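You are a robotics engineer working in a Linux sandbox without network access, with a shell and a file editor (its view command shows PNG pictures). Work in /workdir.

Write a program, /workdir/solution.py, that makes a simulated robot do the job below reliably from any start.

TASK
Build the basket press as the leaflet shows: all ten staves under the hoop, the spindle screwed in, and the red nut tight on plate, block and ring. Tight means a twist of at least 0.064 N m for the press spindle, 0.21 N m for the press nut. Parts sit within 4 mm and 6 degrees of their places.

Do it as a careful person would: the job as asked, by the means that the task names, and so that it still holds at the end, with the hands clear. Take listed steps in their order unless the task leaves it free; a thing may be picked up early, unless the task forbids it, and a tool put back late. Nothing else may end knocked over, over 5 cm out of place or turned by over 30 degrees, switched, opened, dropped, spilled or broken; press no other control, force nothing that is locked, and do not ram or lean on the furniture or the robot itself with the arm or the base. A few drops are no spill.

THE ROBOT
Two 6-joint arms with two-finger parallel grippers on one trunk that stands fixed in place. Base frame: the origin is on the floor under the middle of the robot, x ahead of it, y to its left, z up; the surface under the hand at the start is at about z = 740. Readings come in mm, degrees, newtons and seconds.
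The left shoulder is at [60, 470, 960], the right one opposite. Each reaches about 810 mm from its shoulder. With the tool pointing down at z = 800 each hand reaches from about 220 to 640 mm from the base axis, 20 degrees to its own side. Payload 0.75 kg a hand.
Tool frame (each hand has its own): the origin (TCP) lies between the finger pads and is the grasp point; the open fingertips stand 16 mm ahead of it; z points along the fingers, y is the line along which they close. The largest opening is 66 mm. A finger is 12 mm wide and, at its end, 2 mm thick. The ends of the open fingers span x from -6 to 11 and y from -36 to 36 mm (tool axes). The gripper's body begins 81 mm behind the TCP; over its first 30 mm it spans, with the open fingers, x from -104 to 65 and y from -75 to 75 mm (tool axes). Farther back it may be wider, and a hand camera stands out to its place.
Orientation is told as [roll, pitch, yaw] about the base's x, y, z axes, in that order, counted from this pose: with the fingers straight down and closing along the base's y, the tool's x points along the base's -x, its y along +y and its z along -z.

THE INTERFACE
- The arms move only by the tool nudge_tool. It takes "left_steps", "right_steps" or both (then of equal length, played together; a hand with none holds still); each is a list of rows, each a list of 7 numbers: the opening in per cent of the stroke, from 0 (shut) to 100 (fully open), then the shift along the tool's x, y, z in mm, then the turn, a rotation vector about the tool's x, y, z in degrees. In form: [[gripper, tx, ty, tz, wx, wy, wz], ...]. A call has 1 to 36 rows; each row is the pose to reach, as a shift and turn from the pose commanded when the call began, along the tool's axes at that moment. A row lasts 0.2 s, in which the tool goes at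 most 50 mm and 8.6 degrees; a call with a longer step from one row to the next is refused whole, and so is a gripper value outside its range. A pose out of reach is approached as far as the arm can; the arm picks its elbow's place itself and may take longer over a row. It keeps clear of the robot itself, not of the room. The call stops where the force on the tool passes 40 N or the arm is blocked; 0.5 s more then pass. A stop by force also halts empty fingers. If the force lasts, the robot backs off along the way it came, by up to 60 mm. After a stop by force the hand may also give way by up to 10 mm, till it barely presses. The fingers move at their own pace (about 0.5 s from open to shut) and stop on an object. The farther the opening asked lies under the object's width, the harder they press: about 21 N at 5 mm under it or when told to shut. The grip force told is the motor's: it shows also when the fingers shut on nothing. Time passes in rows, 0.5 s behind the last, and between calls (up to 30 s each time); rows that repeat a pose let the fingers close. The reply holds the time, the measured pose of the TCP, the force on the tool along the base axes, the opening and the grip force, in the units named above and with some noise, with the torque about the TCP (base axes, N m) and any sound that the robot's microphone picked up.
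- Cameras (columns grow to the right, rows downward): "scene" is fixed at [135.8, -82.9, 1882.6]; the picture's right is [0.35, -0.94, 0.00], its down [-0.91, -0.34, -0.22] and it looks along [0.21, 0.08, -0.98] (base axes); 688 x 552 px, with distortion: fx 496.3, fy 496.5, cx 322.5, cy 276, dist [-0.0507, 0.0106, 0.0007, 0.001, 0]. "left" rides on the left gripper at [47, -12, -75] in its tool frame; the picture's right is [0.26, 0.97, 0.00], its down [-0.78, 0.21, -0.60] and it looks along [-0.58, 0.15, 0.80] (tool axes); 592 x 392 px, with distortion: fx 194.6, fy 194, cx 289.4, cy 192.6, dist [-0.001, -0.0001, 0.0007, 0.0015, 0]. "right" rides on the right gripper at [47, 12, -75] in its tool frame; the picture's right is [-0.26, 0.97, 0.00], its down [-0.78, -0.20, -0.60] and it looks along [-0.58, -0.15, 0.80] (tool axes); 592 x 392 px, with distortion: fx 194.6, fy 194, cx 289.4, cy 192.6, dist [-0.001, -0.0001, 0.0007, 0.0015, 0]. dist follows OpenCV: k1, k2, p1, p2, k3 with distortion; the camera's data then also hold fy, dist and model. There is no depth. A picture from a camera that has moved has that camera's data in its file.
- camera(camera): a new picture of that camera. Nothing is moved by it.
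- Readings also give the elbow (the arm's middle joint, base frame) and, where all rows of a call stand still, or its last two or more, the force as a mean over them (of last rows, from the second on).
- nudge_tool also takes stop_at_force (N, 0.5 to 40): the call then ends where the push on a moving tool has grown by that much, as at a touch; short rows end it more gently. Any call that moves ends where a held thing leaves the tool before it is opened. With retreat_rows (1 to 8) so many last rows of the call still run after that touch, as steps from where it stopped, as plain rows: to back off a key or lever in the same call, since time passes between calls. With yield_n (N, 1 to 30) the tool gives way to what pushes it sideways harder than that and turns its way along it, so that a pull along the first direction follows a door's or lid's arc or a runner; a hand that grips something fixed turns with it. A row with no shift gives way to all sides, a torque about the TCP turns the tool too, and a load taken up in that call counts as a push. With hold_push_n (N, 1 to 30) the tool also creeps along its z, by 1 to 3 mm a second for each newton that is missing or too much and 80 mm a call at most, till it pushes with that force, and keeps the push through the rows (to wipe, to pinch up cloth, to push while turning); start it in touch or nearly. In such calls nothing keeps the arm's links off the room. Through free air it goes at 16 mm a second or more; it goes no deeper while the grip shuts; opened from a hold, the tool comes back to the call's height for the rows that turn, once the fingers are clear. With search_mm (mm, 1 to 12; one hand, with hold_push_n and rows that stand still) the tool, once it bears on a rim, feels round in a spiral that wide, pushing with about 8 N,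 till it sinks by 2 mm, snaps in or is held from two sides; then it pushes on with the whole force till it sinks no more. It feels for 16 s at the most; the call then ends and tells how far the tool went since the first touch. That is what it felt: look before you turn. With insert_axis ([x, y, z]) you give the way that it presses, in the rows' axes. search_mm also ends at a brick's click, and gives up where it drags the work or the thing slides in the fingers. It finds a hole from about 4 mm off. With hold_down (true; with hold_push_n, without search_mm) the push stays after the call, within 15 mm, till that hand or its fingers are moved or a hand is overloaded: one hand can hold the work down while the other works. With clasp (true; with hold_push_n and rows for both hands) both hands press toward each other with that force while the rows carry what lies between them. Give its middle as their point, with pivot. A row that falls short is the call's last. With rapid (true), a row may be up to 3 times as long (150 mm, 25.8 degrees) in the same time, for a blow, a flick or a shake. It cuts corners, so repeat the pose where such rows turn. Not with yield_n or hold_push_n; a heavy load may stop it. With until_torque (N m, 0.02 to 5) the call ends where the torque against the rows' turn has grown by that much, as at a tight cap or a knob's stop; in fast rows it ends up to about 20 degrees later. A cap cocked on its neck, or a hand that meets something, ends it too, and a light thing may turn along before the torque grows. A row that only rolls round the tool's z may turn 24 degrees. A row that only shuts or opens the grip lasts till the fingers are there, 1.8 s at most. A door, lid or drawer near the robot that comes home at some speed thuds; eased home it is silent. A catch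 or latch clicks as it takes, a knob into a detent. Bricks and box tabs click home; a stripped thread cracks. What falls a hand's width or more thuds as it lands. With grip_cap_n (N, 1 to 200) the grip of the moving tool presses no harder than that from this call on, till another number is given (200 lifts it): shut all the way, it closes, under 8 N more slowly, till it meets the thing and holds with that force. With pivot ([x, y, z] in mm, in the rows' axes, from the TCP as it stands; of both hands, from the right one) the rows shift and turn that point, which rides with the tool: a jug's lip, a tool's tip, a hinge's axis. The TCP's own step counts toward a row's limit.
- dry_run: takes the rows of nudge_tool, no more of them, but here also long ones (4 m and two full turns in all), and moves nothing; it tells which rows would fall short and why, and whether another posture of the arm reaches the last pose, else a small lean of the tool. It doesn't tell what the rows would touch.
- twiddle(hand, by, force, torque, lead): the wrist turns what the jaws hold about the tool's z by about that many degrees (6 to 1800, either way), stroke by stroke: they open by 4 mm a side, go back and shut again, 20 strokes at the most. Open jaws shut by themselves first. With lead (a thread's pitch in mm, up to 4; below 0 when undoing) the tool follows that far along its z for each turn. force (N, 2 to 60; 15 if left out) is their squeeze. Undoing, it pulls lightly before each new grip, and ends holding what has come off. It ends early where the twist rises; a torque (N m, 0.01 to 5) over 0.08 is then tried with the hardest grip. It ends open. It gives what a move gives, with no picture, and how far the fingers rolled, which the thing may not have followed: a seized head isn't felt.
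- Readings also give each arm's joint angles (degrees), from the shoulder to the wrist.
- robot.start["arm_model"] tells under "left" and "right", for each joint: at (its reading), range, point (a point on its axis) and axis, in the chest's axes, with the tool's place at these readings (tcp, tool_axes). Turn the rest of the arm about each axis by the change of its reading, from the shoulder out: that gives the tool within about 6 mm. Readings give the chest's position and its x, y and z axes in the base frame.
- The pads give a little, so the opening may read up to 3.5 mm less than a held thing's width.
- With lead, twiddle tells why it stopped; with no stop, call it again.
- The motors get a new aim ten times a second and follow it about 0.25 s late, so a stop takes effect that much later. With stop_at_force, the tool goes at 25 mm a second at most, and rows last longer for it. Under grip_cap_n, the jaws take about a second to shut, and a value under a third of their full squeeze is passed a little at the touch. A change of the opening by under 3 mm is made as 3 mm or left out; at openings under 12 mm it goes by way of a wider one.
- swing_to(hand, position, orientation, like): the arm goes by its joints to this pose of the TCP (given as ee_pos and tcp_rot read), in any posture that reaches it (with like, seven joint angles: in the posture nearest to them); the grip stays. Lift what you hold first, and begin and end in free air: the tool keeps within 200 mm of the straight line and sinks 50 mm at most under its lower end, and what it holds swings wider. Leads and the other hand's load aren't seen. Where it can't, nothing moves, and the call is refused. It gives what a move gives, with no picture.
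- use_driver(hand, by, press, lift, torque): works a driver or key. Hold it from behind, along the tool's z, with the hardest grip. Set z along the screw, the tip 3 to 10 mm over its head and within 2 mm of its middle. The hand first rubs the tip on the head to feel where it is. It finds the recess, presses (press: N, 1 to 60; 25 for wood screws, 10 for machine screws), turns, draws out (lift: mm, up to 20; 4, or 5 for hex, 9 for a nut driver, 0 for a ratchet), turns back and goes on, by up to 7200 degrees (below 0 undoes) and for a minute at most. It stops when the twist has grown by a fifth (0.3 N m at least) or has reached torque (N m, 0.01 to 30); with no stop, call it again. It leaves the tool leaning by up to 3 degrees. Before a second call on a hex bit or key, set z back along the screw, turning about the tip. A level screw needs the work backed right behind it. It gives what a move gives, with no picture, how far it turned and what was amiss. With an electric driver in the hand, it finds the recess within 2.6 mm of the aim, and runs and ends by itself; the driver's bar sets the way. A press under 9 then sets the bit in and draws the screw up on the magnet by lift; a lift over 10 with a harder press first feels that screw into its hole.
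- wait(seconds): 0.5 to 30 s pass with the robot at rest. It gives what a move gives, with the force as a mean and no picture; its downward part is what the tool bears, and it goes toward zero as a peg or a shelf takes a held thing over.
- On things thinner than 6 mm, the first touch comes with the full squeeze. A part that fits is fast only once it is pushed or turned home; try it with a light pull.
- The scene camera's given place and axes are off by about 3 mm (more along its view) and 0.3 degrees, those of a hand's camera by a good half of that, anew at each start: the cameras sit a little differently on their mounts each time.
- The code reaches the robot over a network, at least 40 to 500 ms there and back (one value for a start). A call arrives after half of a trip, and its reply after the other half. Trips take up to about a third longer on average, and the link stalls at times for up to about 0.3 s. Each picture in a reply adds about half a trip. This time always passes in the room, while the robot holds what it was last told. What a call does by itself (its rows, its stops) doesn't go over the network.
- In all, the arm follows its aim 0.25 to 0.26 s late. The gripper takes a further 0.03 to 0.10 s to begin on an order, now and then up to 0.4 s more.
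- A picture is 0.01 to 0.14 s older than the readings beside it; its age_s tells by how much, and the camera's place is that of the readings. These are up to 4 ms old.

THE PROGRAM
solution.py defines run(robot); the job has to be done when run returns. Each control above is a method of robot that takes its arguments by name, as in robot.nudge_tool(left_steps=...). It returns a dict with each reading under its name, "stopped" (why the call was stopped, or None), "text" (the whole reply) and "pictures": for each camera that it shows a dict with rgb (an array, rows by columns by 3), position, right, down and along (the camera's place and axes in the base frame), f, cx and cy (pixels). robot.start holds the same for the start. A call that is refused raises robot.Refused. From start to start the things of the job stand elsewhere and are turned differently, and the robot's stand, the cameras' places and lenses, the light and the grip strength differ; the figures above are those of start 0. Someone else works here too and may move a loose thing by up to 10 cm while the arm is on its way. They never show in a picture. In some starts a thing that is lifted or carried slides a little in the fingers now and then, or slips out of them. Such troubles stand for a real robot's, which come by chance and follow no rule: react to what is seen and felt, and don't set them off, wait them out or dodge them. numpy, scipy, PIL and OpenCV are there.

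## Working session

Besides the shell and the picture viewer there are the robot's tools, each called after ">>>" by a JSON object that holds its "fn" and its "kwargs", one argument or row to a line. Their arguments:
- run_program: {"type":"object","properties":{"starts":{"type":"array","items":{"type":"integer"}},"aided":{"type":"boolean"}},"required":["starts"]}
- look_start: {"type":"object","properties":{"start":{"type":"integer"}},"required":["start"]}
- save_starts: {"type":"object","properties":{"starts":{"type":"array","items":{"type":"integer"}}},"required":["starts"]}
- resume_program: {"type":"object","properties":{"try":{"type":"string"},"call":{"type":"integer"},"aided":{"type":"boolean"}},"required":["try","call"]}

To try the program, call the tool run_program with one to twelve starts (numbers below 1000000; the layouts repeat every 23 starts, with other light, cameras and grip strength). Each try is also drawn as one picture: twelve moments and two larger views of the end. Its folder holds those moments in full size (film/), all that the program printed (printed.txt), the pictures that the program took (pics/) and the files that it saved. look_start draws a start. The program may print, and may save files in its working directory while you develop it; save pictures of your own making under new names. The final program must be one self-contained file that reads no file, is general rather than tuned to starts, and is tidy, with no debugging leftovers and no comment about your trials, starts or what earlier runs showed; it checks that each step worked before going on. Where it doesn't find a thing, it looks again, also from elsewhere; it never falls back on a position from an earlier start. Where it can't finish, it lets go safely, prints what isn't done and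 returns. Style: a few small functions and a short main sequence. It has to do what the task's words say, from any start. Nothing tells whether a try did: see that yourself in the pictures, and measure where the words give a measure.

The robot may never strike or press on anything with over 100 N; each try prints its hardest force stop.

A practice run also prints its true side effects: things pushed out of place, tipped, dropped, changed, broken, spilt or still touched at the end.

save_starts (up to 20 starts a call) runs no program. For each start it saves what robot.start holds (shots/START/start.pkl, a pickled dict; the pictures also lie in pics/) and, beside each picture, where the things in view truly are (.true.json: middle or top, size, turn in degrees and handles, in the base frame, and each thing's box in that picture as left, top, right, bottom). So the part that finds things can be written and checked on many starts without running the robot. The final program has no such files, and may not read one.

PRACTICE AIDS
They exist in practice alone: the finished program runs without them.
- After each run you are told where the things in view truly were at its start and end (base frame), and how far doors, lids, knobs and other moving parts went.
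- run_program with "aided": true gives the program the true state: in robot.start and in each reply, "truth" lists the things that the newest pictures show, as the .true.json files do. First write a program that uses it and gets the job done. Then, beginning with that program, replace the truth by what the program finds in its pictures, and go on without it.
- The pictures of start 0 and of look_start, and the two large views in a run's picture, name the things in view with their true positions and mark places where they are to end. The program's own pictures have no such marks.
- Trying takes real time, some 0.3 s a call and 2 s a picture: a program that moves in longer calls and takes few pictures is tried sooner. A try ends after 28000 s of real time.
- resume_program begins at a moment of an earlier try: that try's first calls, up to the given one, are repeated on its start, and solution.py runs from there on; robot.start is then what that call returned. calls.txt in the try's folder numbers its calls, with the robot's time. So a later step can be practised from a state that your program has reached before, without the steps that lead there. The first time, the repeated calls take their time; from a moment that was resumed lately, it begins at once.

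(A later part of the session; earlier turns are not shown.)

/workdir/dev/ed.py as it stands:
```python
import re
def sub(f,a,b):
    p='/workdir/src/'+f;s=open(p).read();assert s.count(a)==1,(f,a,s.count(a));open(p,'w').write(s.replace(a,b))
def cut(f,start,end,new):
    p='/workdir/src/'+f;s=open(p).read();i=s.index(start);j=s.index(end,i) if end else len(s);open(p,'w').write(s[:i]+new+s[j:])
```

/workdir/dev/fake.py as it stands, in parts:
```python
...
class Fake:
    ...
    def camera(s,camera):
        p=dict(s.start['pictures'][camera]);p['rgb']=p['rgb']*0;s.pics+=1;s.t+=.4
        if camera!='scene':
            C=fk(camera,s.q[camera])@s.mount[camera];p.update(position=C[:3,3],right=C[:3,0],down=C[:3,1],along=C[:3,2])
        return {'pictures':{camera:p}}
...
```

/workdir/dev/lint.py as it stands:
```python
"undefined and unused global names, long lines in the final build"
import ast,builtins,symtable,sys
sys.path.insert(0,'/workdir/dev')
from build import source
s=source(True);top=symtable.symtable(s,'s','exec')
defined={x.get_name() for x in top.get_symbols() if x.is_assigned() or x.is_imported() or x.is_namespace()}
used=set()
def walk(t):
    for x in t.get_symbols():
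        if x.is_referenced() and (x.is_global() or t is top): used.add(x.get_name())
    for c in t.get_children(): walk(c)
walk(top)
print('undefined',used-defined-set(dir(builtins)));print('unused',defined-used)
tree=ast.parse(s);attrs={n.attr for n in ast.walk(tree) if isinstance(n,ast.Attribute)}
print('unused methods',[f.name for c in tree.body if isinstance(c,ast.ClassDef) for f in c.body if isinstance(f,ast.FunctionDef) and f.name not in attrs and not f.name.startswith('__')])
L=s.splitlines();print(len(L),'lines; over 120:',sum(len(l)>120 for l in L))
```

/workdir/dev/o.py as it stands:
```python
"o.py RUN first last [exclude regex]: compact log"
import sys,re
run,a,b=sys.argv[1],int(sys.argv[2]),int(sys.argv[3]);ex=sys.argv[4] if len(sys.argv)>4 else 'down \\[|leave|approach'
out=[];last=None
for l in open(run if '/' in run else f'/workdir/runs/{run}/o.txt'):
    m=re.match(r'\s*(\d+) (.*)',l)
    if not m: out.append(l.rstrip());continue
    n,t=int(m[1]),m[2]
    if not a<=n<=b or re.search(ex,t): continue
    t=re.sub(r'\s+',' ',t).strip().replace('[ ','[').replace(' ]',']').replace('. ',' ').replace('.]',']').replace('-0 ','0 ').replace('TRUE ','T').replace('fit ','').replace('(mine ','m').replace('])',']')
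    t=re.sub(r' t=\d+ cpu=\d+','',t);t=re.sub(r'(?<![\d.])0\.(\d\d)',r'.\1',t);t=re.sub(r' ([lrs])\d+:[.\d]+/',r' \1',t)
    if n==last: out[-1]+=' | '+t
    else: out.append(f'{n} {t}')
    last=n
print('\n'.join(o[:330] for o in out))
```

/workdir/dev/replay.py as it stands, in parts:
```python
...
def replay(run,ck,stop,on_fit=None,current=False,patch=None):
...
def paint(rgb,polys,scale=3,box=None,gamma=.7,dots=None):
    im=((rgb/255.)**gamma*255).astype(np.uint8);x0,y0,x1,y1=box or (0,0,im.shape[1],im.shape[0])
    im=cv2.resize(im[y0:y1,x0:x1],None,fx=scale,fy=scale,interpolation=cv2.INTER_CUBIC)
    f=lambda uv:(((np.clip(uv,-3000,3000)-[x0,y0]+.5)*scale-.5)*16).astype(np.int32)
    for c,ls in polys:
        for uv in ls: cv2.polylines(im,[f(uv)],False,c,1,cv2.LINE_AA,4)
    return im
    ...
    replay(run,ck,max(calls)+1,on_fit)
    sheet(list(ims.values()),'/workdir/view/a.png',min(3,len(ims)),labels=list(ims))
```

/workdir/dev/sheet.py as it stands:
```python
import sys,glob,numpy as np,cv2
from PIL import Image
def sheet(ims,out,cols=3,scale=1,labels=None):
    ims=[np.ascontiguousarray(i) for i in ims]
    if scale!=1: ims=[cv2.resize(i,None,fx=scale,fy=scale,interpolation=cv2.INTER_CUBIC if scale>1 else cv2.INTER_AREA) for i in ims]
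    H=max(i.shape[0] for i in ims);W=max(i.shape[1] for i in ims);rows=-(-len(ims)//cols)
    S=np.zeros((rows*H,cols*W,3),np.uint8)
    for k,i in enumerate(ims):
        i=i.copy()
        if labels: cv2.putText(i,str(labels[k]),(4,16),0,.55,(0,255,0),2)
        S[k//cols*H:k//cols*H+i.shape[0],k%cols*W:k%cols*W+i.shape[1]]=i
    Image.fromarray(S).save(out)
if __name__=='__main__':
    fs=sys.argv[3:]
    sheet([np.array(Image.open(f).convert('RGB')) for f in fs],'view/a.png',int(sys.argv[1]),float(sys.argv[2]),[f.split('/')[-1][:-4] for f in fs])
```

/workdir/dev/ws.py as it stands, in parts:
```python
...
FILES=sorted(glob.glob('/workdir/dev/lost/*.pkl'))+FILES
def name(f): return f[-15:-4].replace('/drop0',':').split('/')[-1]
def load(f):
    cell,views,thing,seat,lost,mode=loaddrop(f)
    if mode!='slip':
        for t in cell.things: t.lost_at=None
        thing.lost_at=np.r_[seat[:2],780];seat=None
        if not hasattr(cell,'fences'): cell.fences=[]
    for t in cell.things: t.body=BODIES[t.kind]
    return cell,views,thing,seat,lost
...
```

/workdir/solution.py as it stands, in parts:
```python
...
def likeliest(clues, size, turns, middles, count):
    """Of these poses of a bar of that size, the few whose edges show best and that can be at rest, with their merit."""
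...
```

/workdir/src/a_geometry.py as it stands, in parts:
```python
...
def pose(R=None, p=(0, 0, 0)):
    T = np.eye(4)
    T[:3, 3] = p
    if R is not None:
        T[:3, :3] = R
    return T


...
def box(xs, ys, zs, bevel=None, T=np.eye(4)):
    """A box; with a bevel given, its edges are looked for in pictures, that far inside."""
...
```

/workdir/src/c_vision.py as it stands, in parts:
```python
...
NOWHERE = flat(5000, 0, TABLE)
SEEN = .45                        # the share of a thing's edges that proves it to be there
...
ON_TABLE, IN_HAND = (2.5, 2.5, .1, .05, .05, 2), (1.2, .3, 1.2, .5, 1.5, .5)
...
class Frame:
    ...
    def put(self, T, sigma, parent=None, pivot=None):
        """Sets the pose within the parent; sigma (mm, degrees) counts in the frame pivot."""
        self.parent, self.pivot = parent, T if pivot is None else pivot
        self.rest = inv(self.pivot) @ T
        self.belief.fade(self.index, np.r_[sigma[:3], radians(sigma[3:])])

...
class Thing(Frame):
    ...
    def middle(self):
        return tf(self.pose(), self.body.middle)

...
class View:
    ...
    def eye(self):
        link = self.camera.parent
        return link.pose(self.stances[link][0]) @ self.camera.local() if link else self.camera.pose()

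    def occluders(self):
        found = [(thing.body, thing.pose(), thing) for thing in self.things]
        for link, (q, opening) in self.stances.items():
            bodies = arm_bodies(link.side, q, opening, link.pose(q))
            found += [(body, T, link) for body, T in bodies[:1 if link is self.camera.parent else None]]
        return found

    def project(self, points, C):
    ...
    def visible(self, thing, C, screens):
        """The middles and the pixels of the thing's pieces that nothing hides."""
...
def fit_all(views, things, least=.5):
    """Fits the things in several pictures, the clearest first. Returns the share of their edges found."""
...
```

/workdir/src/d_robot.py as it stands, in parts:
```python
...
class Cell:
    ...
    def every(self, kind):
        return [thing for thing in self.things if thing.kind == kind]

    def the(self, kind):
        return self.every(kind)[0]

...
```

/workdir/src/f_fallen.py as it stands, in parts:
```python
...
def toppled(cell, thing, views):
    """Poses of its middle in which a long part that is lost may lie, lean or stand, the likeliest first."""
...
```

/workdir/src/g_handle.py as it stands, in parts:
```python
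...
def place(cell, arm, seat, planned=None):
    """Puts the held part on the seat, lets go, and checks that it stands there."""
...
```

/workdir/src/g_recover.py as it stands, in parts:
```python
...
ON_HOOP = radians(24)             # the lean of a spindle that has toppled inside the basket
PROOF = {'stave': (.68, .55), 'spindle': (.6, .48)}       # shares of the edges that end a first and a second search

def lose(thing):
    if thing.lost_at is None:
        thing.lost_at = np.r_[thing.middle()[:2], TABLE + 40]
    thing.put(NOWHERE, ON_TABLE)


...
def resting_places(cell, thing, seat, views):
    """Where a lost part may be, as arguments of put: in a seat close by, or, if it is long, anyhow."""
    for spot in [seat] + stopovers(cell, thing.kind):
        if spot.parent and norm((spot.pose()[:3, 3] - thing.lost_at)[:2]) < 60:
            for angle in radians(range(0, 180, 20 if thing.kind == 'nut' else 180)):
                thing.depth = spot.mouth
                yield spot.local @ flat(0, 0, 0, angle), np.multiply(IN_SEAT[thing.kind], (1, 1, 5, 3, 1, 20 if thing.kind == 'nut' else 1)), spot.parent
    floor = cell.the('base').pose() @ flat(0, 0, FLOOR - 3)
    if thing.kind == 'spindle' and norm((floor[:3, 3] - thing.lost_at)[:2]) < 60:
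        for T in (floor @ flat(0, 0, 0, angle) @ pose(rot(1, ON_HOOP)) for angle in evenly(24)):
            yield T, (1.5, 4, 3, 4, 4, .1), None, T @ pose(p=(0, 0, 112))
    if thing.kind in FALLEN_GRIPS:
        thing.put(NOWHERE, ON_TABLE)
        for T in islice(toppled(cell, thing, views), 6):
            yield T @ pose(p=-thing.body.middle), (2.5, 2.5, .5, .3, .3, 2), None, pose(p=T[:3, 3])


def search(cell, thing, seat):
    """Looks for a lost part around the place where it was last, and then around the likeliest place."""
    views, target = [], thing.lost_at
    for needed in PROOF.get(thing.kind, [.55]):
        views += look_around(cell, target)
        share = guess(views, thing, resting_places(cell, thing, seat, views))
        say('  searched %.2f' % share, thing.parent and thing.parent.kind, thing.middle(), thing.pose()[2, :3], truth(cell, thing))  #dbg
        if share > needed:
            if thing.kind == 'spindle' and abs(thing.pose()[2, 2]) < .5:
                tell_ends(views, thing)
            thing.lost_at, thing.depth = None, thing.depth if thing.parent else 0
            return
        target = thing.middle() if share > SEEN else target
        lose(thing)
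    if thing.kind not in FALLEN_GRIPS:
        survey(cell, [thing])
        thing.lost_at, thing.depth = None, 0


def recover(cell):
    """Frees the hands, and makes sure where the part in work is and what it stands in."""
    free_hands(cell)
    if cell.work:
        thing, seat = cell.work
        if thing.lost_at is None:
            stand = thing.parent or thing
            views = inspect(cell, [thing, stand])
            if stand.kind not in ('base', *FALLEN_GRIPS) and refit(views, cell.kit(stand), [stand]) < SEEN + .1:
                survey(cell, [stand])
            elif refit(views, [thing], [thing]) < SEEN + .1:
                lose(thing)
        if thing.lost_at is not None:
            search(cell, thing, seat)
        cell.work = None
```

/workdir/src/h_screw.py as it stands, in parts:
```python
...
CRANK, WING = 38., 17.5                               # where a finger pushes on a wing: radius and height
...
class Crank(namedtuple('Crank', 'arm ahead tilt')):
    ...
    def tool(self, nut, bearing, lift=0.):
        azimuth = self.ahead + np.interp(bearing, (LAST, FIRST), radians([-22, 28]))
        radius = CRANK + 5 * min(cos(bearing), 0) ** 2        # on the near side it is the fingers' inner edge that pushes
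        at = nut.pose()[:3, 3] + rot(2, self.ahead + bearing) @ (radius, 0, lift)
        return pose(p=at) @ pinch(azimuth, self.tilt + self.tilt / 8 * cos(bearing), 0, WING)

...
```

```bash
cd /workdir/dev; export OMP_NUM_THREADS=1 OPENBLAS_NUM_THREADS=1; python3 - <<'E'
from ed import *
sub('h_screw.py',"        radius = CRANK + 5 * min(cos(bearing), 0) ** 2        # on the near side it is the fingers' inner edge that pushes\n","        radius = CRANK + 5 * min(cos(bearing), 0) ** 2        # on the near side the fingers' inner edge pushes\n")
E
cat > ws2.py <<'E'
"ws2.py k n [filter]: tight and loose priors on leaning candidates"
from ws import *
k,n=map(int,sys.argv[1:3]);lib.say=lambda *a:None
for f in [f for f in FILES if len(sys.argv)<4 or any(a in name(f) for a in sys.argv[3:])][k::n]:
    cell,views,thing,seat,lost=load(f);t0=time.time();out=[];b=cell.belief
    if not any(l[2]>8 for l in lost): continue
    thing.put(NOWHERE,ON_TABLE);x,P=b.x,b.P
    for T in islice(toppled(cell,thing,views),6):
        r=[];lean=.1<abs(T[2,2])<.98
        for sg in [(2.5,2.5,.5,.3,.3,2)]+[(2,2,3,2,2,8)]*int(lean):
            b.x,b.P=x,P;thing.put(T@pose(p=-thing.body.middle),sg,None,T if sg[0]==2 else pose(p=T[:3,3]));s=fit_all(views,[thing]);c2=thing.middle()
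            l=min(lost,key=lambda l:norm(c2-l[0]));d=norm(c2-l[0]);r.append('%.0f'%(100*s)+('*%.0f'%d if d<9 else '~' if d<40 else ''))
        out.append('/'.join(r));thing.put(NOWHERE,ON_TABLE)
    print(name(f),[round(l[2]) for l in lost if l[2]>8],' '.join(out),'%.0fs'%(time.time()-t0),flush=True)
E
(python3 ws2.py 0 2 > /tmp/ws0.txt 2>&1 & python3 ws2.py 1 2 > /tmp/ws1.txt 2>&1; wait); cat /tmp/ws0.txt /tmp/ws1.txt
```

```text
04_281 [62, 61] 47*3/82*1 37/40 17/19 33/31 34/31 23 17s
36_165 [90] 68*3 22 13/17 32 20/17 36 16s
36_453 [90, 90] 70*2 13 11 21 34/31 7 17s
36_85 [103] 78*1/79*2 58~/74*5 51~/51~ 34 21/23 26/32 18s
37_427 [90] 58*4 47~ 31~ 40~ 33 32~ 15s
40_481 [90] 65*4 22 19/25 32/39 27/34 20/25 18s
41_162 [65] 36/40 29/34 32 36 26/26 35 21s
41_551 [90, 67] 85*2 59~ 77*3 54~ 46 48*8/55*6 22s
43_266 [90] 74*2 26/26 25/26 28/29 26/28 16/17 17s
43_371 [90, 82, 77] 72*2/73*2 66~/71*4 49~/47~ 43/38 21/22 31/33 21s
47:112 [91] 65*2 50~ 50~ 14 17 16 18s
50:087 [90] 45~ 31~ 40~ 38~ 40~ 39~ 19s
50:164 [95, 90, 90] 76*4 56*4/71*3 38~ 18s
54:077 [90] 67~ 48 38 35 37/28 29/33 11s
54:156 [90, 90, 97] 84*2 78*1 79*3 60~ 65~ 58~ 16s
57:127 [91] 77*2 79*3 61~ 50~ 24 43 21s
60:109 [90] 66*2 54~ 60*8 53~ 48~ 22/25 16s
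60:173 [90, 21, 9, 90] 73*2 85*2 26 65~ 52*4 52~ 8s
64:120 [90] 53*3 52~ 40~/43~ 38~ 54~/58~ 32/29 10s
64:193 [90, 90] 87*3 87*4 73*2 46~ 44~ 44~ 17s
25_490 [90] 74*5 49~ 12 19 35/43 14~ 15s
36_300 [90, 90] 80*0 58~ 52~ 66~ 32~/52~ 44~ 17s
36_552 [90, 106] 73*2/72*2 59*9/71*4 29/28 27/24 40~/41~ 18 20s
37_249 [90] 70*2 51~ 53~ 68*3 52~ 19 17s
40_339 [70] 64*2/75*2 49~/52~ 38~/44*7 34~/38~ 28/31 35~/36~ 17s
40_533 [90] 78*3 63~ 35 20 35~/35~ 23/26 19s
41_331 [20, 66] 67*4/76*3 46~/48~ 51*7/69*4 54*6/53*9 54*8/55*7 38~/39~ 25s
42_78 [90] 88*1 81*5 57~ 68~ 66~ 56~ 16s
43_302 [90, 82] 75*0/57*3 48~/48~ 64*5/46~ 34~ 39~ 45~/49~ 21s
43_422 [90, 97, 82, 77] 54~ 78*1/77*1 62~/66*8 41~ 15/15 26/31 20s
47:075 [91] 41 35 31 35 65*1 46 10s
47:141 [92] 42/44 35~ 46/50 38/34 53*7 25~/41~ 11s
50:126 [90, 90] 76*3 50~ 33~/38~ 25 39/26 21/32 22s
50:196 [107, 95, 90, 90] 78*3 65*2/66*3 48*3 64~ 42~/47~ 40~/46~ 11s
54:106 [90, 97] 30~/35~ 32/30 53~/55~ 33/39 63*6 44 11s
57:091 [91] 49~ 31/22 45~/48~ 52~ 36~/39~ 32/32 9s
60:144 [90, 90] 56*1 39*9 65~ 30~ 68~ 52~ 13s
64:084 [90] 76*3 49~/48~ 27/23 31/34 33/34 20 17s
64:152 [90] 63*3 51~ 45~ 40~ 55~ 58*5/60*3 12s
```

```bash
cd /workdir/dev; export OMP_NUM_THREADS=1 OPENBLAS_NUM_THREADS=1; python3 - <<'E'
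from ed import *
sub('g_recover.py',"""            yield T @ pose(p=-thing.body.middle), (2.5, 2.5, .5, .3, .3, 2), None, pose(p=T[:3, 3])
""","""            yield T @ pose(p=-thing.body.middle), LYING, None, pose(p=T[:3, 3])
            if .1 < abs(T[2, 2]) < .98:
                yield T @ pose(p=-thing.body.middle), LEANING, None, T
""")
sub('g_recover.py',"""PROOF = {""","""LYING, LEANING = (2.5, 2.5, .5, .3, .3, 2), (2, 2, 3, 2, 2, 8)      # how far off a first find of a fallen part may be
PROOF = {""")
E
cat > ws3.py <<'E'
"ws3.py k n [filter]: shares of the racked staves in the views of a search"
from ws import *
k,n=map(int,sys.argv[1:3]);lib.say=lambda *a:None
for f in [f for f in FILES if len(sys.argv)<4 or any(a in name(f) for a in sys.argv[3:])][k::n]:
    cell,views,thing,seat,lost=load(f);t0=time.time();out=[];b=cell.belief
    true=[np.array(t['centre']) for t in pickle.load(open(f,'rb'))[4] if 'oak' in t['name'] and t['tilt']<8]
    thing.put(NOWHERE,ON_TABLE);x,P=b.x,b.P
    for t in cell.things:
        if t.kind=='stave' and t.parent is cell.the('rack'):
            b.x,b.P=x,P;s=fit_all(views,[t]);n_=sum(len(v.last.found) for v in views if v.last)
            d=min([norm(c-t.middle()) for c in true]+[99])
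            out.append('%.0f/%d'%(100*s,n_)+('!' if d>15 else ''))
    print(name(f),' '.join(out),'%.0fs'%(time.time()-t0),flush=True)
E
(python3 ws3.py 0 2 > /tmp/ws0.txt 2>&1 & python3 ws3.py 1 2 > /tmp/ws1.txt 2>&1; wait); cat /tmp/ws0.txt /tmp/ws1.txt
```

```text
04_281 34/190! 67/115 77/131 80/195 75/116 2s
36_165 80/175 77/168 82/175 78/97 58/52 61/122 73/72 73/25 54/23 3s
36_453 81/118 77/78 69/63 1s
36_85 86/213 74/149 77/108 79/91 70/76 75/186 76/123 76/99 73/90 4s
37_427 52/159 68/164 71/196 69/133 54/67 2s
40_481 71/170 1s
41_162 81/194 73/147 62/69 60/60 78/134 78/103 82/84 3s
41_551 48/88 0s
43_266 76/152 45/152 83/116 82/231 82/229 3s
43_371 85/153 83/111 1s
43_74 83/182 75/161 75/133 70/113 56/100 65/214 79/169 78/165 76/164 5s
47:112 59/138 68/139 68/134 20/102! 70/133 78/141 63/132 62/68 4s
50:087 62/162 53/117 53/103 53/90 74/192 61/134 60/96 62/88 60/93 4s
50:164 54/167 57/161 59/145 58/122 58/189 54/169 57/150 4s
54:077 62/71 75/64 82/82 67/103 72/113 79/124 85/111 80/97 82/114 3s
54:156 76/135 76/150 74/143 75/143 49/168 77/161 2s
57:127 79/175 73/167 76/168 75/171 78/200 81/168 81/168 3s
60:109 48/161 67/158 70/161 75/153 77/132 76/178 73/161 82/137 4s
60:173 41/59 73/79 81/89 80/93 71/98 42/99! 2s
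64:120 77/104 75/91 36/107 74/90 82/120 76/124 78/111 65/105 2s
64:193 70/157 56/153 39/150 70/166 63/158 65/159 3s
25_490  0s
36_300 76/187 80/169 81/100 75/80 77/123 75/60 3s
36_552 82/132 73/54 76/69 1s
37_249 64/160 66/165 73/126 72/106 66/88 72/161 71/90 3s
40_339 70/207 76/165 1s
40_533  0s
41_331 83/239 75/199 75/250 2s
42_78 78/179 81/175 74/161 77/125 83/134 81/173 79/159 81/154 81/161 5s
43_302 67/138 77/108 79/169 80/157 2s
43_422 36/196 1s
47:075 68/60 52/66 49/97 25/108! 73/47 35/52 78/75 75/90 75/116 3s
47:141 52/68 61/77 50/91 15/102! 50/59 57/91 75/112 2s
50:126 59/163 53/150 59/135 57/145 58/192 57/168 60/145 55/126 5s
50:196 42/105 43/100 49/101 48/98 47/114 59/123 2s
54:106 81/84 83/87 86/92 83/101 77/76 86/79 81/86 81/99 2s
57:091 82/95 76/84 71/85 75/95 80/87 82/85 80/108 76/114 2s
60:074 70/66 64/50 66/53 80/78 72/89 79/75 80/64 77/83 77/97 2s
60:144 45/80 57/63 69/46 64/51 63/78 69/96 72/119 2s
64:084 78/113 69/142 63/131 64/121 80/182 74/158 65/156 58/146 64/138 4s
64:152 78/87 61/80 38/64 60/113 77/124 63/120 71/109 2s
```

```bash
cd /workdir/dev; export OMP_NUM_THREADS=1 OPENBLAS_NUM_THREADS=1; python3 - <<'E'
from ed import *
sub('g_recover.py','''    """Looks for a lost part around the place where it was last, and then around the likeliest place."""
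''','''    """Looks for a lost part around the place where it was last, then around the likeliest. Returns the pictures."""
''')
sub('g_recover.py','''thing.depth if thing.parent else 0
            return
''','''thing.depth if thing.parent else 0
            return views
''')
sub('g_recover.py','''        thing.lost_at, thing.depth = None, 0


''','''        thing.lost_at, thing.depth = None, 0
    return views


def knocked_over(cell, thing, views):
    """The staves that a part has struck out of the rack as it fell."""
    racked = [t for t in cell.every('stave') if t.parent is cell.the('rack') and thing.parent is None]
    return [t for t in racked if norm(t.middle() - thing.middle()) < 130 and fit_all(views, [t]) < SEEN - .1]


''')
sub('g_recover.py','''        if thing.lost_at is not None:
            search(cell, thing, seat)
''','''        if thing.lost_at is not None:
            for other in knocked_over(cell, thing, search(cell, thing, seat)):
                lose(other)
                search(cell, other, seat)
''')
E
cd ..; python3 dev/lint.py; cat dev/build.py; ls runs/049_start104/ck026*
```

```text
undefined set()
unused {'run'}
unused methods []
2368 lines; over 120: 0
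"build.py [final | RUN CALL] ; env EXTRA=file appended"
import glob,sys,re,os
def source(final=False,resume=None):
    s='\n\n'.join(open(f).read() for f in sorted(glob.glob('/workdir/src/*.py')))
    if final: return ''.join(l for l in s.splitlines(True) if not l.rstrip().endswith('#dbg'))
    s+=open('/workdir/dev/tail.py').read().replace('RESUME = None','RESUME = %r'%(resume,))
    return s+('\n\n'+open(os.environ['EXTRA']).read() if os.environ.get('EXTRA') else '')
if __name__=='__main__':
    a=sys.argv[1:]
    s=source(a==['final'],(a[0],int(a[1])) if len(a)==2 else None);compile(s,'solution.py','exec')
    open('/workdir/solution.py','w').write(s);print(len(s.splitlines()),'lines')
runs/049_start104/ck0261.pkl
```

```bash
cd /workdir; python3 dev/build.py 049_start104 261; python3 dev/o.py 049_start104 255 262 | cut -c1-160 | tail -5
```

```text
2529 lines
257 gripped 8.8 miss [-0.1 0.1 0.3] [0.5 0.2 0.1]
260 stave 1 .89* l61 | in hand [-0.5 -0.2 0.1 0.6 -0.2 -0.3] T[489 260 861] yaw -88 tilt 2 m[11.5 -1.5 -0.8]
261 REPLY nudge_tool stopped in row 22 (left hand): the held thing left the tool; the commanded pose is now the measured one ['heard: thud'] | TROUBLE the stave
```

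>>> {"fn": "resume_program", "kwargs": {
  "try": "049_start104",
  "call": 261,
  "aided": true
}}

```text
start 104: the program ran to its end; ended at 2733 s after 646 calls; force stops 0; side effects: none; picture: runs/050_start104/film.png
truly, at the start (base frame, mm): oak stave middle [484.0, 328.0, 800.0], turned -89.0 degrees; oak stave middle [485.0, 286.0, 800.0], turned -89.0 degrees; oak stave middle [486.0, 244.0, 800.0], turned -89.0 degrees; oak stave middle [487.0, 202.0, 800.0], turned -89.0 degrees; oak stave middle [488.0, 160.0, 800.0], turned -89.0 degrees; oak stave middle [564.0, 330.0, 800.0], turned -89.0 degrees; oak stave middle [565.0, 288.0, 800.0], turned -89.0 degrees; oak stave middle [566.0, 246.0, 800.0], turned -89.0 degrees; oak stave middle [567.0, 204.0, 800.0], turned -89.0 degrees; oak stave middle [568.0, 162.0, 800.0], turned -89.0 degrees; basket hoop middle [320.0, -114.0, 749.0], turned -176.0 degrees; press plate middle [552.0, -146.0, 784.0], turned 179.0 degrees; pressure block middle [688.0, -343.0, 751.0], turned -124.0 degrees; thrust ring middle [541.0, -275.0, 745.0], turned 160.0 degrees; press spindle middle [447.0, -354.0, 819.0], turned -94.0 degrees; press nut middle [368.0, 256.0, 753.0], turned 110.0 degrees
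truly, at the end (base frame, mm): oak stave middle [499.0, 18.0, 832.0], turned -126.0 degrees; oak stave middle [603.0, -15.0, 832.0], turned 90.0 degrees; oak stave middle [564.0, 118.0, 759.0], turned -64.0 degrees; oak stave middle [563.0, -70.0, 832.0], turned -162.0 degrees; oak stave middle [591.0, -49.0, 832.0], turned -126.0 degrees; oak stave middle [527.0, -70.0, 832.0], turned 162.0 degrees; oak stave middle [527.0, 39.0, 832.0], turned 18.0 degrees; oak stave middle [563.0, 39.0, 832.0], turned -18.0 degrees; oak stave middle [592.0, 19.0, 832.0], turned -54.0 degrees; oak stave middle [487.0, -15.0, 832.0], turned 90.0 degrees; basket hoop middle [320.0, -114.0, 749.0], turned -176.0 degrees; press plate middle [552.0, -146.0, 784.0], turned 179.0 degrees; pressure block middle [688.0, -343.0, 751.0], turned -124.0 degrees; thrust ring middle [541.0, -275.0, 745.0], turned 160.0 degrees; press spindle middle [447.0, -354.0, 819.0], turned -94.0 degrees; press nut middle [368.0, 256.0, 753.0], turned 110.0 degrees
Trouble with the other five staves: the fingers missed the stave.
Trouble with the other five staves: neither hand can bring the stave to its place.
Trouble with the other five staves: neither hand can bring the stave to its place.
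Trouble with the other five staves: neither hand can bring the stave to its place.
Trouble with the other five staves: neither hand can bring the stave to its place.
Trouble with the other five staves: neither hand can bring the stave to its place.
Trouble with the other five staves: neither hand can bring the stave to its place.
Trouble with the other five staves: neither hand can bring the stave to its place.
Not done: the other five staves, the hoop, centring the hoop, starting the spindle, screwing the spindle in, the plate, the block, the ring, starting the nut, tightening the nut, the last look
```

```bash
cd /workdir; ls runs | tail -3; python3 dev/o.py 050_start104 261 646 | cut -c1-210 | grep -nE "TROUBLE|searched|plan |guess|shove|missed|REPLY" | head -60
```

```text
049_start108
049_start97
050_start104
8:281 guess stave .38* .38 .41 .74* | searched .74 None [570.2 112 767] [0.2 -0.8 -0.5] T[558 115 769] yaw 163 tilt 62 m[12.2 -3 -2]
15:298 guess stave .26* .15 .13 .08 .08 .11 .25 .21 .22 | searched .26 rack [573.2 204.2 799.2] [0 0 1] T[560 182 785] yaw -88 tilt 61 m[13.2 22.2 14.2]
22:315 guess stave .29* .15 .22 .12 .17 .09 .11 .20 | searched .29 rack [572.9 204.3 799.2] [0 0 1] T[560 182 785] yaw -88 tilt 61 m[12.9 22.3 14.2] | POCKET 0 | POCKET 4 | POCKET 3 | POCKET 1 | POCKET 2 | plan st
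31:354 base 5 .80* l244 r254 | guess stave .76* .74 | placed [-0.1 -0.1 0 0.3 -0.2 -0.1] T[563 39 832] yaw -18 tilt 0 m[7.7 -1.6 0.3] | STEP ['the other five staves'] | POCKET 9 | plan stave L5/w10/t40/z105/d5 to 
40:390 base 6 .89* l427 r349 | guess stave .88* .91 | placed [-0.1 -0.1 0 0.2 -0.3 -0] T[487 -15 832] yaw -90 tilt 0 m[9.4 -0.5 0.4] | plan stave R2/w10/t40/z97/d0 to seat
50:424 base 6 .87* r342 | guess stave .81* .78 | placed [-0.1 0.4 0 -0.6 -0.3 0.2] T[591 -49 832] yaw -126 tilt 0 m[7 -0.4 0.4] | POCKET 8 | plan stave L4/w10/t40/z105/d5 to [496.7 -15.9 782.4]
58:465 base 7 .85* l442 r376 | guess stave .84* .87 | placed [-0.1 -0.1 0 0.3 -0.2 -0.1] T[487 -15 832] yaw -90 tilt 0 m[9.4 -0.7 0.4] | plan stave R2/w10/t30/z97/d0 to seat
67:508 base 7 .86* r328 | guess stave .80* .83 | placed [-0.1 0.2 0 0 -0.2 0.1] T[563 -70 832] yaw -162 tilt 0 m[7.2 -0.1 0.4] | POCKET 7 | plan stave L1/w10/t20/z96/d0 to [491.1 159.6 749.3]
75:539 rack 1 .52* .58 .59 l243 | guess stave .70* .76* | placed [0.1 -0.4 2.9 0.2 0 0.2] T[478 161 800] yaw 92 tilt 0 m[11.3 -0.9 2] | plan stave L8/w10/t60/z95/d0 to seat
85:588 base 8 .79* l400 r227 | guess stave .66* .75* | placed [0.3 -0.1 -1.2 0.5 0.1 -0.2] T[527 -70 832] yaw 162 tilt 0 m[8.9 -0.6 -0.8] | POCKET 5 | plan stave L36/w30/t40/z101/d0 to [567.2 203.4 749]
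88:603 TROUBLE the fingers missed the stave
96:629 guess stave .27* .55* .43 .25 .52 .22 .35 | searched .55 None [513.2 163.2 744.6] [0 -1 0] T[564 118 759] yaw -64 tilt 84 m[-50.8 45.2 -14.4]
103:646 guess stave .28* .56* .24 .48 .31 .36 .31 | searched .56 None [513.6 163.2 744.6] [0 -1 0] T[564 118 759] yaw -64 tilt 84 m[-50.4 45.2 -14.4] | POCKET 9 | POCKET 8 | POCKET 7 | POCKET 6 | TROUBLE neither ha
```

View /workdir/runs/050_start104/film.png

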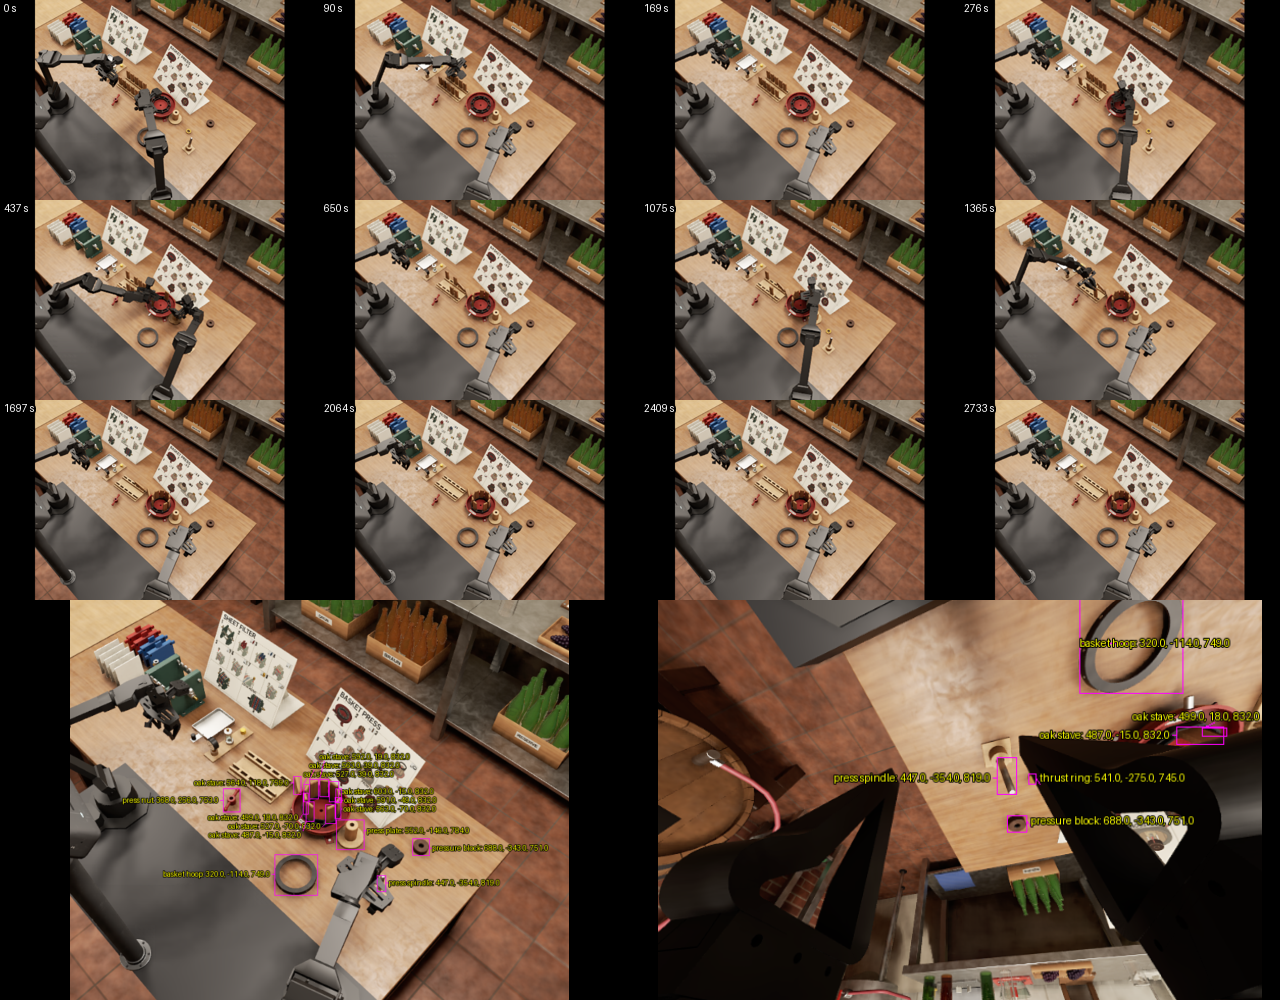

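```bash
cd /workdir; python3 dev/o.py 050_start104 261 646 | cut -c1-330 | sed -n '8,26p;68,103p'
```

```text
281 guess stave .38* .38 .41 .74* | searched .74 None [570.2 112 767] [0.2 -0.8 -0.5] T[558 115 769] yaw 163 tilt 62 m[12.2 -3 -2]
285 base 19 .78* r690
288 base 19 .65* .66 r581
290 base 19 .71* .70 r628
293 base 19 .54* .55 .56 l553
295 base 19 .65* .65 l560
297 base 19 .73* l722
298 guess stave .26* .15 .13 .08 .08 .11 .25 .21 .22 | searched .26 rack [573.2 204.2 799.2] [0 0 1] T[560 182 785] yaw -88 tilt 61 m[13.2 22.2 14.2]
302 base 19 .71* .72 r646
305 base 19 .65* .67 r580
307 base 19 .73* r708
310 base 19 .67* .68 l484
312 base 19 .68* .69 l711
314 base 19 .67* .65 l705
315 guess stave .29* .15 .22 .12 .17 .09 .11 .20 | searched .29 rack [572.9 204.3 799.2] [0 0 1] T[560 182 785] yaw -88 tilt 61 m[12.9 22.3 14.2] | POCKET 0 | POCKET 4 | POCKET 3 | POCKET 1 | POCKET 2 | plan stave L4/w10/t40/z105/d5 to seat
318 rack 5 .74* l288
320 rack 5 .76* l328
325 gripped 8.8 miss [0.3 -0.4 -0.7] [-0.8 -0.5 1]
328 stave 1 .85* l70 | in hand [0.6 -0.3 -0.8 -0.4 0.1 0.3] T[557 250 862] yaw -86 tilt 2 m[12.5 -2.1 -1]
514 rack 2 .66* .75* l347
516 rack 2 .68* .67 l360
520 gripped 8.8 miss [0.4 0 1.5] [0.3 -0.2 -0.5]
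523 stave 1 .86* l54 | in hand [1.2 0 0.4 0.6 -0.5 -0.1] T[550 335 862] yaw -88 tilt 2 m[12.4 -0.5 -0.5]
525 rack 1 .58* .59 l239 | stave 1 .77* l56
527 rack 1 .63* .62 l254 | stave 1 .85* l56 | align [-0.1 0.1 0 -0.2 -0.2 0.3] T[478 163 823] yaw 92 tilt 0 m[12.1 -2 -0.9]
535 rack 1 .62* .61 l272 | stave 1 .54* .73* l57 | height 2.0 owed 10.6 T[479 160 800] yaw 93 tilt 1 m[11.1 -1.4 1.1]
539 rack 1 .52* .58 .59 l243 | guess stave .70* .76* | placed [0.1 -0.4 2.9 0.2 0 0.2] T[478 161 800] yaw 92 tilt 0 m[11.3 -0.9 2] | plan stave L8/w10/t60/z95/d0 to seat
542 base 17 .68* .70 l373 | rack 2 .73* l72
544 rack 2 .70* .69 l142
547 gripped 8.8 miss [-0.8 0.3 -0.4] [-0.2 0.1 -0]
550 stave 1 .93* l65 | in hand [-0.9 -0.3 -0.4 0 1.3 -0] T[475 161 861] yaw 92 tilt 1 m[10.9 -0.9 -0.9]
553 base 8 .86* l397 | stave 1 .88* l64
559 base 8 .84* l413 r235 | stave 1 .93* l65 | stave 1 .65* r61 | align [3.5 -1.8 5.1 -0.1 -2 -0.1] T[528 -71 860] yaw 162 tilt 2 m[8.8 -1.1 0.5]
564 base 8 .86* l423 r221 | stave 1 .91* l64 | stave 1 .69* r60 | align [-2.8 -0.2 -3.1 -0.6 -1.9 -0.4] T[523 -67 852] yaw 162 tilt 2 m[8.5 -1.3 0.4]
568 base 8 .86* l417 r234 | stave 1 .93* l64 | stave 1 .71* r60 | align [-1.2 1.6 -2.9 0.3 0.4 0.1] T[527 -67 852] yaw 163 tilt 0 m[8.3 -1.4 0.6]
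583 base 8 .85* l360 r220 | stave 1 .89* l59 | stave 1 .60* r43 | height -1.0 owed 10.9 T[527 -70 832] yaw 162 tilt 0 m[8.9 -0.9 -0.5]
588 base 8 .79* l400 r227 | guess stave .66* .75* | placed [0.3 -0.1 -1.2 0.5 0.1 -0.2] T[527 -70 832] yaw 162 tilt 0 m[8.9 -0.6 -0.8] | POCKET 5 | plan stave L36/w30/t40/z101/d0 to [567.2 203.4 749]
594 base 18 .76* l338 | stave 1 .38* .68* l67
596 base 18 .80* l293 | stave 1 .62* .68 l79
603 TROUBLE the fingers missed the stave
610 stave 1 .34* .29 .37 l44
615 base 19 .63* .62 r703
618 base 19 .76* r589
620 base 19 .80* r534
623 base 19 .56* .58 l415
625 base 19 .58* .60 l668
627 base 19 .60* .60 l422
629 guess stave .27* .55* .43 .25 .52 .22 .35 | searched .55 None [513.2 163.2 744.6] [0 -1 0] T[564 118 759] yaw -64 tilt 84 m[-50.8 45.2 -14.4]
633 base 19 .67* .69 r440
636 base 19 .56* .55 r440
638 base 19 .68* .66 r558
641 base 19 .57* .46 l611
643 base 19 .57* .56 l548
645 base 19 .59* .59 l552
646 guess stave .28* .56* .24 .48 .31 .36 .31 | searched .56 None [513.6 163.2 744.6] [0 -1 0] T[564 118 759] yaw -64 tilt 84 m[-50.4 45.2 -14.4] | POCKET 9 | POCKET 8 | POCKET 7 | POCKET 6 | TROUBLE neither hand can bring the stave to its place
```

```bash
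cd /workdir; cat dev/replay.py | head -70; ls runs/050_start104 | head -50; ls runs/050_start104/pics | sed -n '1,400p' | tr '\n' ' ' | cut -c1-1500
```

```text
"""Replays a logged try offline. replay(run, ck, stop) -> module namespace, cell; hooks: on_fit(ns,cell,views,things,share)"""
import sys,os,glob,pickle,re,numpy as np,cv2
from PIL import Image
sys.path.insert(0,'/workdir/dev')
from sheet import sheet
class Stop(BaseException): pass
class Refused(Exception): pass
def load_log(run):
    log=pickle.load(open(f'/workdir/runs/{run}/log.pkl','rb'))
    pngs=[f for f in sorted(glob.glob(f'/workdir/runs/{run}/pics/*.png'),key=lambda f:int(os.path.basename(f).split('_')[0])) if not os.path.basename(f).startswith('000')]
    cams=[e for e in log if e[1]=='camera']
    files=dict(zip([e[0] for e in cams][::-1],pngs[::-1]))
    return log,files
class Replay:
    Refused=Refused
    def __init__(s,run,ck,stop):
        s.log,s.files=load_log(run);s.stop=stop
        s.start=pickle.load(open(f'/workdir/runs/{run}/start.pkl','rb'))
        s.i=next(i for i,e in enumerate(s.log) if e[0]>ck or 'refused' in e[3] and e[0]==ck)
    def __getattr__(s,name):
        if name=='adopt': raise AttributeError
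        def call(**k):
            if s.i>=len(s.log): raise Stop
            n,nm,kw,r=s.log[s.i]
            if n>s.stop: raise Stop
            if nm!=name: print('DIVERGED at',n,nm,name);raise Stop
            s.i+=1
            if 'refused' in r: raise Refused(r['refused'])
            r=dict(r)
            if name=='camera': r['pictures']={c:{**p,'rgb':np.array(Image.open(s.files[n]).convert('RGB'))} for c,p in r['pictures'].items()}
            return r
        return call
def replay(run,ck,stop,on_fit=None,current=False,patch=None):
    os.makedirs('/tmp/replay',exist_ok=True);os.chdir('/tmp/replay')
    if current:
        import build;src=build.source()
    else: src=open(f'/workdir/runs/{run}/solution.py').read()
    src=re.sub(r'\nRESUME = .*','\nRESUME = %r'%((run,ck),) if ck else '\nRESUME = None',src)
    if not os.path.exists(f'/workdir/runs/{run}/ck%04d.pkl'%ck): print('no checkpoint')
    ns={'__name__':'prog'};exec(compile(src,'solution.py','exec'),ns);box=[]
    res=ns['resumed']
    def resumed(c,u):
        c,u=res(c,u);box.append(c);return c,u
    ns['resumed']=resumed;ns['mark']=lambda *a:''
    if on_fit:
        refit=ns['refit']
        def hooked(views,things,*a,**k):
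            share=refit(views,things,*a,**k);on_fit(ns,box[0],views,things,share);return share
        ns['refit']=hooked
    if patch: patch(ns)
    ns['Log'].save=lambda s:None
    try: ns['run'](Replay(run,ck,stop))
    except Stop: pass
    os.chdir('/workdir')
    return ns,box[0]
def paint(rgb,polys,scale=3,box=None,gamma=.7,dots=None):
    im=((rgb/255.)**gamma*255).astype(np.uint8);x0,y0,x1,y1=box or (0,0,im.shape[1],im.shape[0])
    im=cv2.resize(im[y0:y1,x0:x1],None,fx=scale,fy=scale,interpolation=cv2.INTER_CUBIC)
    f=lambda uv:(((np.clip(uv,-3000,3000)-[x0,y0]+.5)*scale-.5)*16).astype(np.int32)
    for c,ls in polys:
        for uv in ls: cv2.polylines(im,[f(uv)],False,c,1,cv2.LINE_AA,4)
    return im
def overlay(v,things,size=None,out=520,bare=False):
    C=v.eye();L=[];sc=v.occluders()
    for t in things: L+=list(v.visible(t,C,sc)[1])
    h,w=v.image.shape[:2]
    c=np.array(L)[:,1] if L else np.array([[0,0],[w,h]]);size=int(min(size or (c.max(0)-c.min(0)).max()+40,h));c=(c.min(0)+c.max(0))/2
    x0=int(np.clip(c[0]-size/2,0,w-size));y0=int(np.clip(c[1]-size/2,0,h-size))
    return paint(v.picture['rgb'],[] if bare else [((0,255,0),L)],out/size,(x0,y0,x0+size,y0+size),.8)
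if __name__=='__main__':
calls.txt
ck0261.pkl
ck0315.pkl
ck0354.pkl
ck0424.pkl
ck0508.pkl
ck0588.pkl
ck0603.pkl
ck0646.pkl
ck0663.pkl
ck0751.pkl
ck0757.pkl
ck0795.pkl
ck0831.pkl
ck0868.pkl
ck0907.pkl
film
film.png
log.pkl
o.txt
pics
printed.txt
solution.py
start.pkl
303_scene.json 303_scene.png 306_right.json 306_right.png 309_right.json 309_right.png 312_right.json 312_right.png 315_left.json 315_left.png 317_left.json 317_left.png 319_left.json 319_left.png 322_scene.json 322_scene.png 325_right.json 325_right.png 328_right.json 328_right.png 330_right.json 330_right.png 334_left.json 334_left.png 336_left.json 336_left.png 338_left.json 338_left.png 340_scene.json 340_scene.png 343_right.json 343_right.png 346_right.json 346_right.png 348_right.json 348_right.png 352_left.json 352_left.png 354_left.json 354_left.png 356_left.json 356_left.png 361_left.json 361_left.png 363_left.json 363_left.png 371_left.json 371_left.png 373_left.json 373_left.png 377_left.json 377_left.png 378_right.json 378_right.png 383_left.json 383_left.png 384_right.json 384_right.png 393_left.json 393_left.png 394_right.json 394_right.png 397_left.json 397_left.png 398_right.json 398_right.png 403_left.json 403_left.png 405_left.json 405_left.png 413_left.json 413_left.png 415_left.json 415_left.png 419_left.json 419_left.png 420_right.json 420_right.png 431_left.json 431_left.png 432_right.json 432_right.png 435_left.json 435_left.png 436_right.json 436_right.png 442_right.json 442_right.png 444_right.json 444_right.png 451_right.json 451_right.png 453_right.json 453_right.png 455_right.json 455_right.png 459_right.json 459_right.png 468_right.json 468_right.png 471_right.json 471_right.png 478_left.json 478_left.png 480_left.json 480_left.png 490_left.json 4
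```

```bash
cd /workdir/dev; export OMP_NUM_THREADS=1 OPENBLAS_NUM_THREADS=1; cat > y24.py <<'E'
"y24.py RUN ck stop x y z: crops of the last search's views round a point, with the staves as believed"
from replay import *
import sys
run,ck,stop=sys.argv[1],int(sys.argv[2]),int(sys.argv[3]);P=np.array(list(map(float,sys.argv[4:7])));box={}
def patch(ns):
    g=ns['guess']
    def guess(views,thing,places,*a):
        places=list(places);s=g(views,thing,places,*a)
        if len(views)>4:
            print('share',round(s,2))
            for p in places: print((p[0]@ns['pose'](p=thing.body.middle))[:3,3].round(),p[0][:3,0].round(2),p[0][:3,2].round(2))
            ims=[]
            for v in views[-7:]:
                c=v.project(P,v.eye());h,w=v.image.shape[:2];z=130 if v.camera.parent else 90
                x0=int(np.clip(c[0]-z/2,0,w-z));y0=int(np.clip(c[1]-z/2,0,h-z));L=[]
                for t in v.things:
                    if t.kind=='stave' and t.parent is None: L+=list(v.visible(t,v.eye(),v.occluders())[1])
                ims.append(paint(v.picture['rgb'],[((0,255,0),L)],330/z,(x0,y0,x0+z,y0+z),.8))
            box['ims']=ims
        return s
    ns['guess']=guess
replay(run,ck,stop,patch=patch);sheet(box['ims'],'/workdir/view/a.png',4)
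E
python3 y24.py 050_start104 261 299 572 170 780 2>&1 | tail -22 | cut -c1-150
```

```text
[570. 112. 768.] [-0.9  0.3  0. ] [-0.3 -0.8 -0.5]
[570. 112. 768.] [-0.9  0.3  0. ] [-0.3 -0.8 -0.5]
[504.  99. 745.] [ 0.4 -0.9 -0. ] [ 0.9  0.4 -0. ]
[533. -98. 855.] [-0.1  0.7 -0.7] [ 0.1 -0.7 -0.7]
[533. -98. 855.] [-0.1  0.7 -0.7] [ 0.1 -0.7 -0.7]
[524. -93. 826.] [-1.  -0.1  0. ] [-0.1  0.5 -0.9]
[524. -93. 826.] [-1.  -0.1  0. ] [-0.1  0.5 -0.9]
[696. 242. 844.] [-0.2 -1.  -0. ] [-0.5  0.1  0.8]
[696. 242. 844.] [-0.2 -1.  -0. ] [-0.5  0.1  0.8]
[ 535. -152.  815.] [-0.   0.2 -1. ] [ 0.  -1.  -0.2]
[ 535. -152.  815.] [-0.   0.2 -1. ] [ 0.  -1.  -0.2]
share 0.37
[-42. -40.  60.] [1. 0. 0.] [0. 0. 1.]
[655. 263. 745.] [ 1.  0. -0.] [-0.  1.  0.]
[660. 374. 827.] [-0.5  0.4 -0.8] [-0.6  0.5  0.7]
[660. 374. 827.] [-0.5  0.4 -0.8] [-0.6  0.5  0.7]
[648. 303. 755.] [-1.   0.2  0. ] [-0.2 -1.   0.2]
[648. 303. 755.] [-1.   0.2  0. ] [-0.2 -1.   0.2]
[690. 222. 745.] [ 1. -0. -0.] [0. 1. 0.]
[521. 125. 770.] [ 0. -1. -0.] [ 0.8  0.  -0.5]
[521. 125. 770.] [ 0. -1. -0.] [ 0.8  0.  -0.5]
[638. 255. 771.] [ 1. -0.  0.] [ 0.  1. -0.]
```

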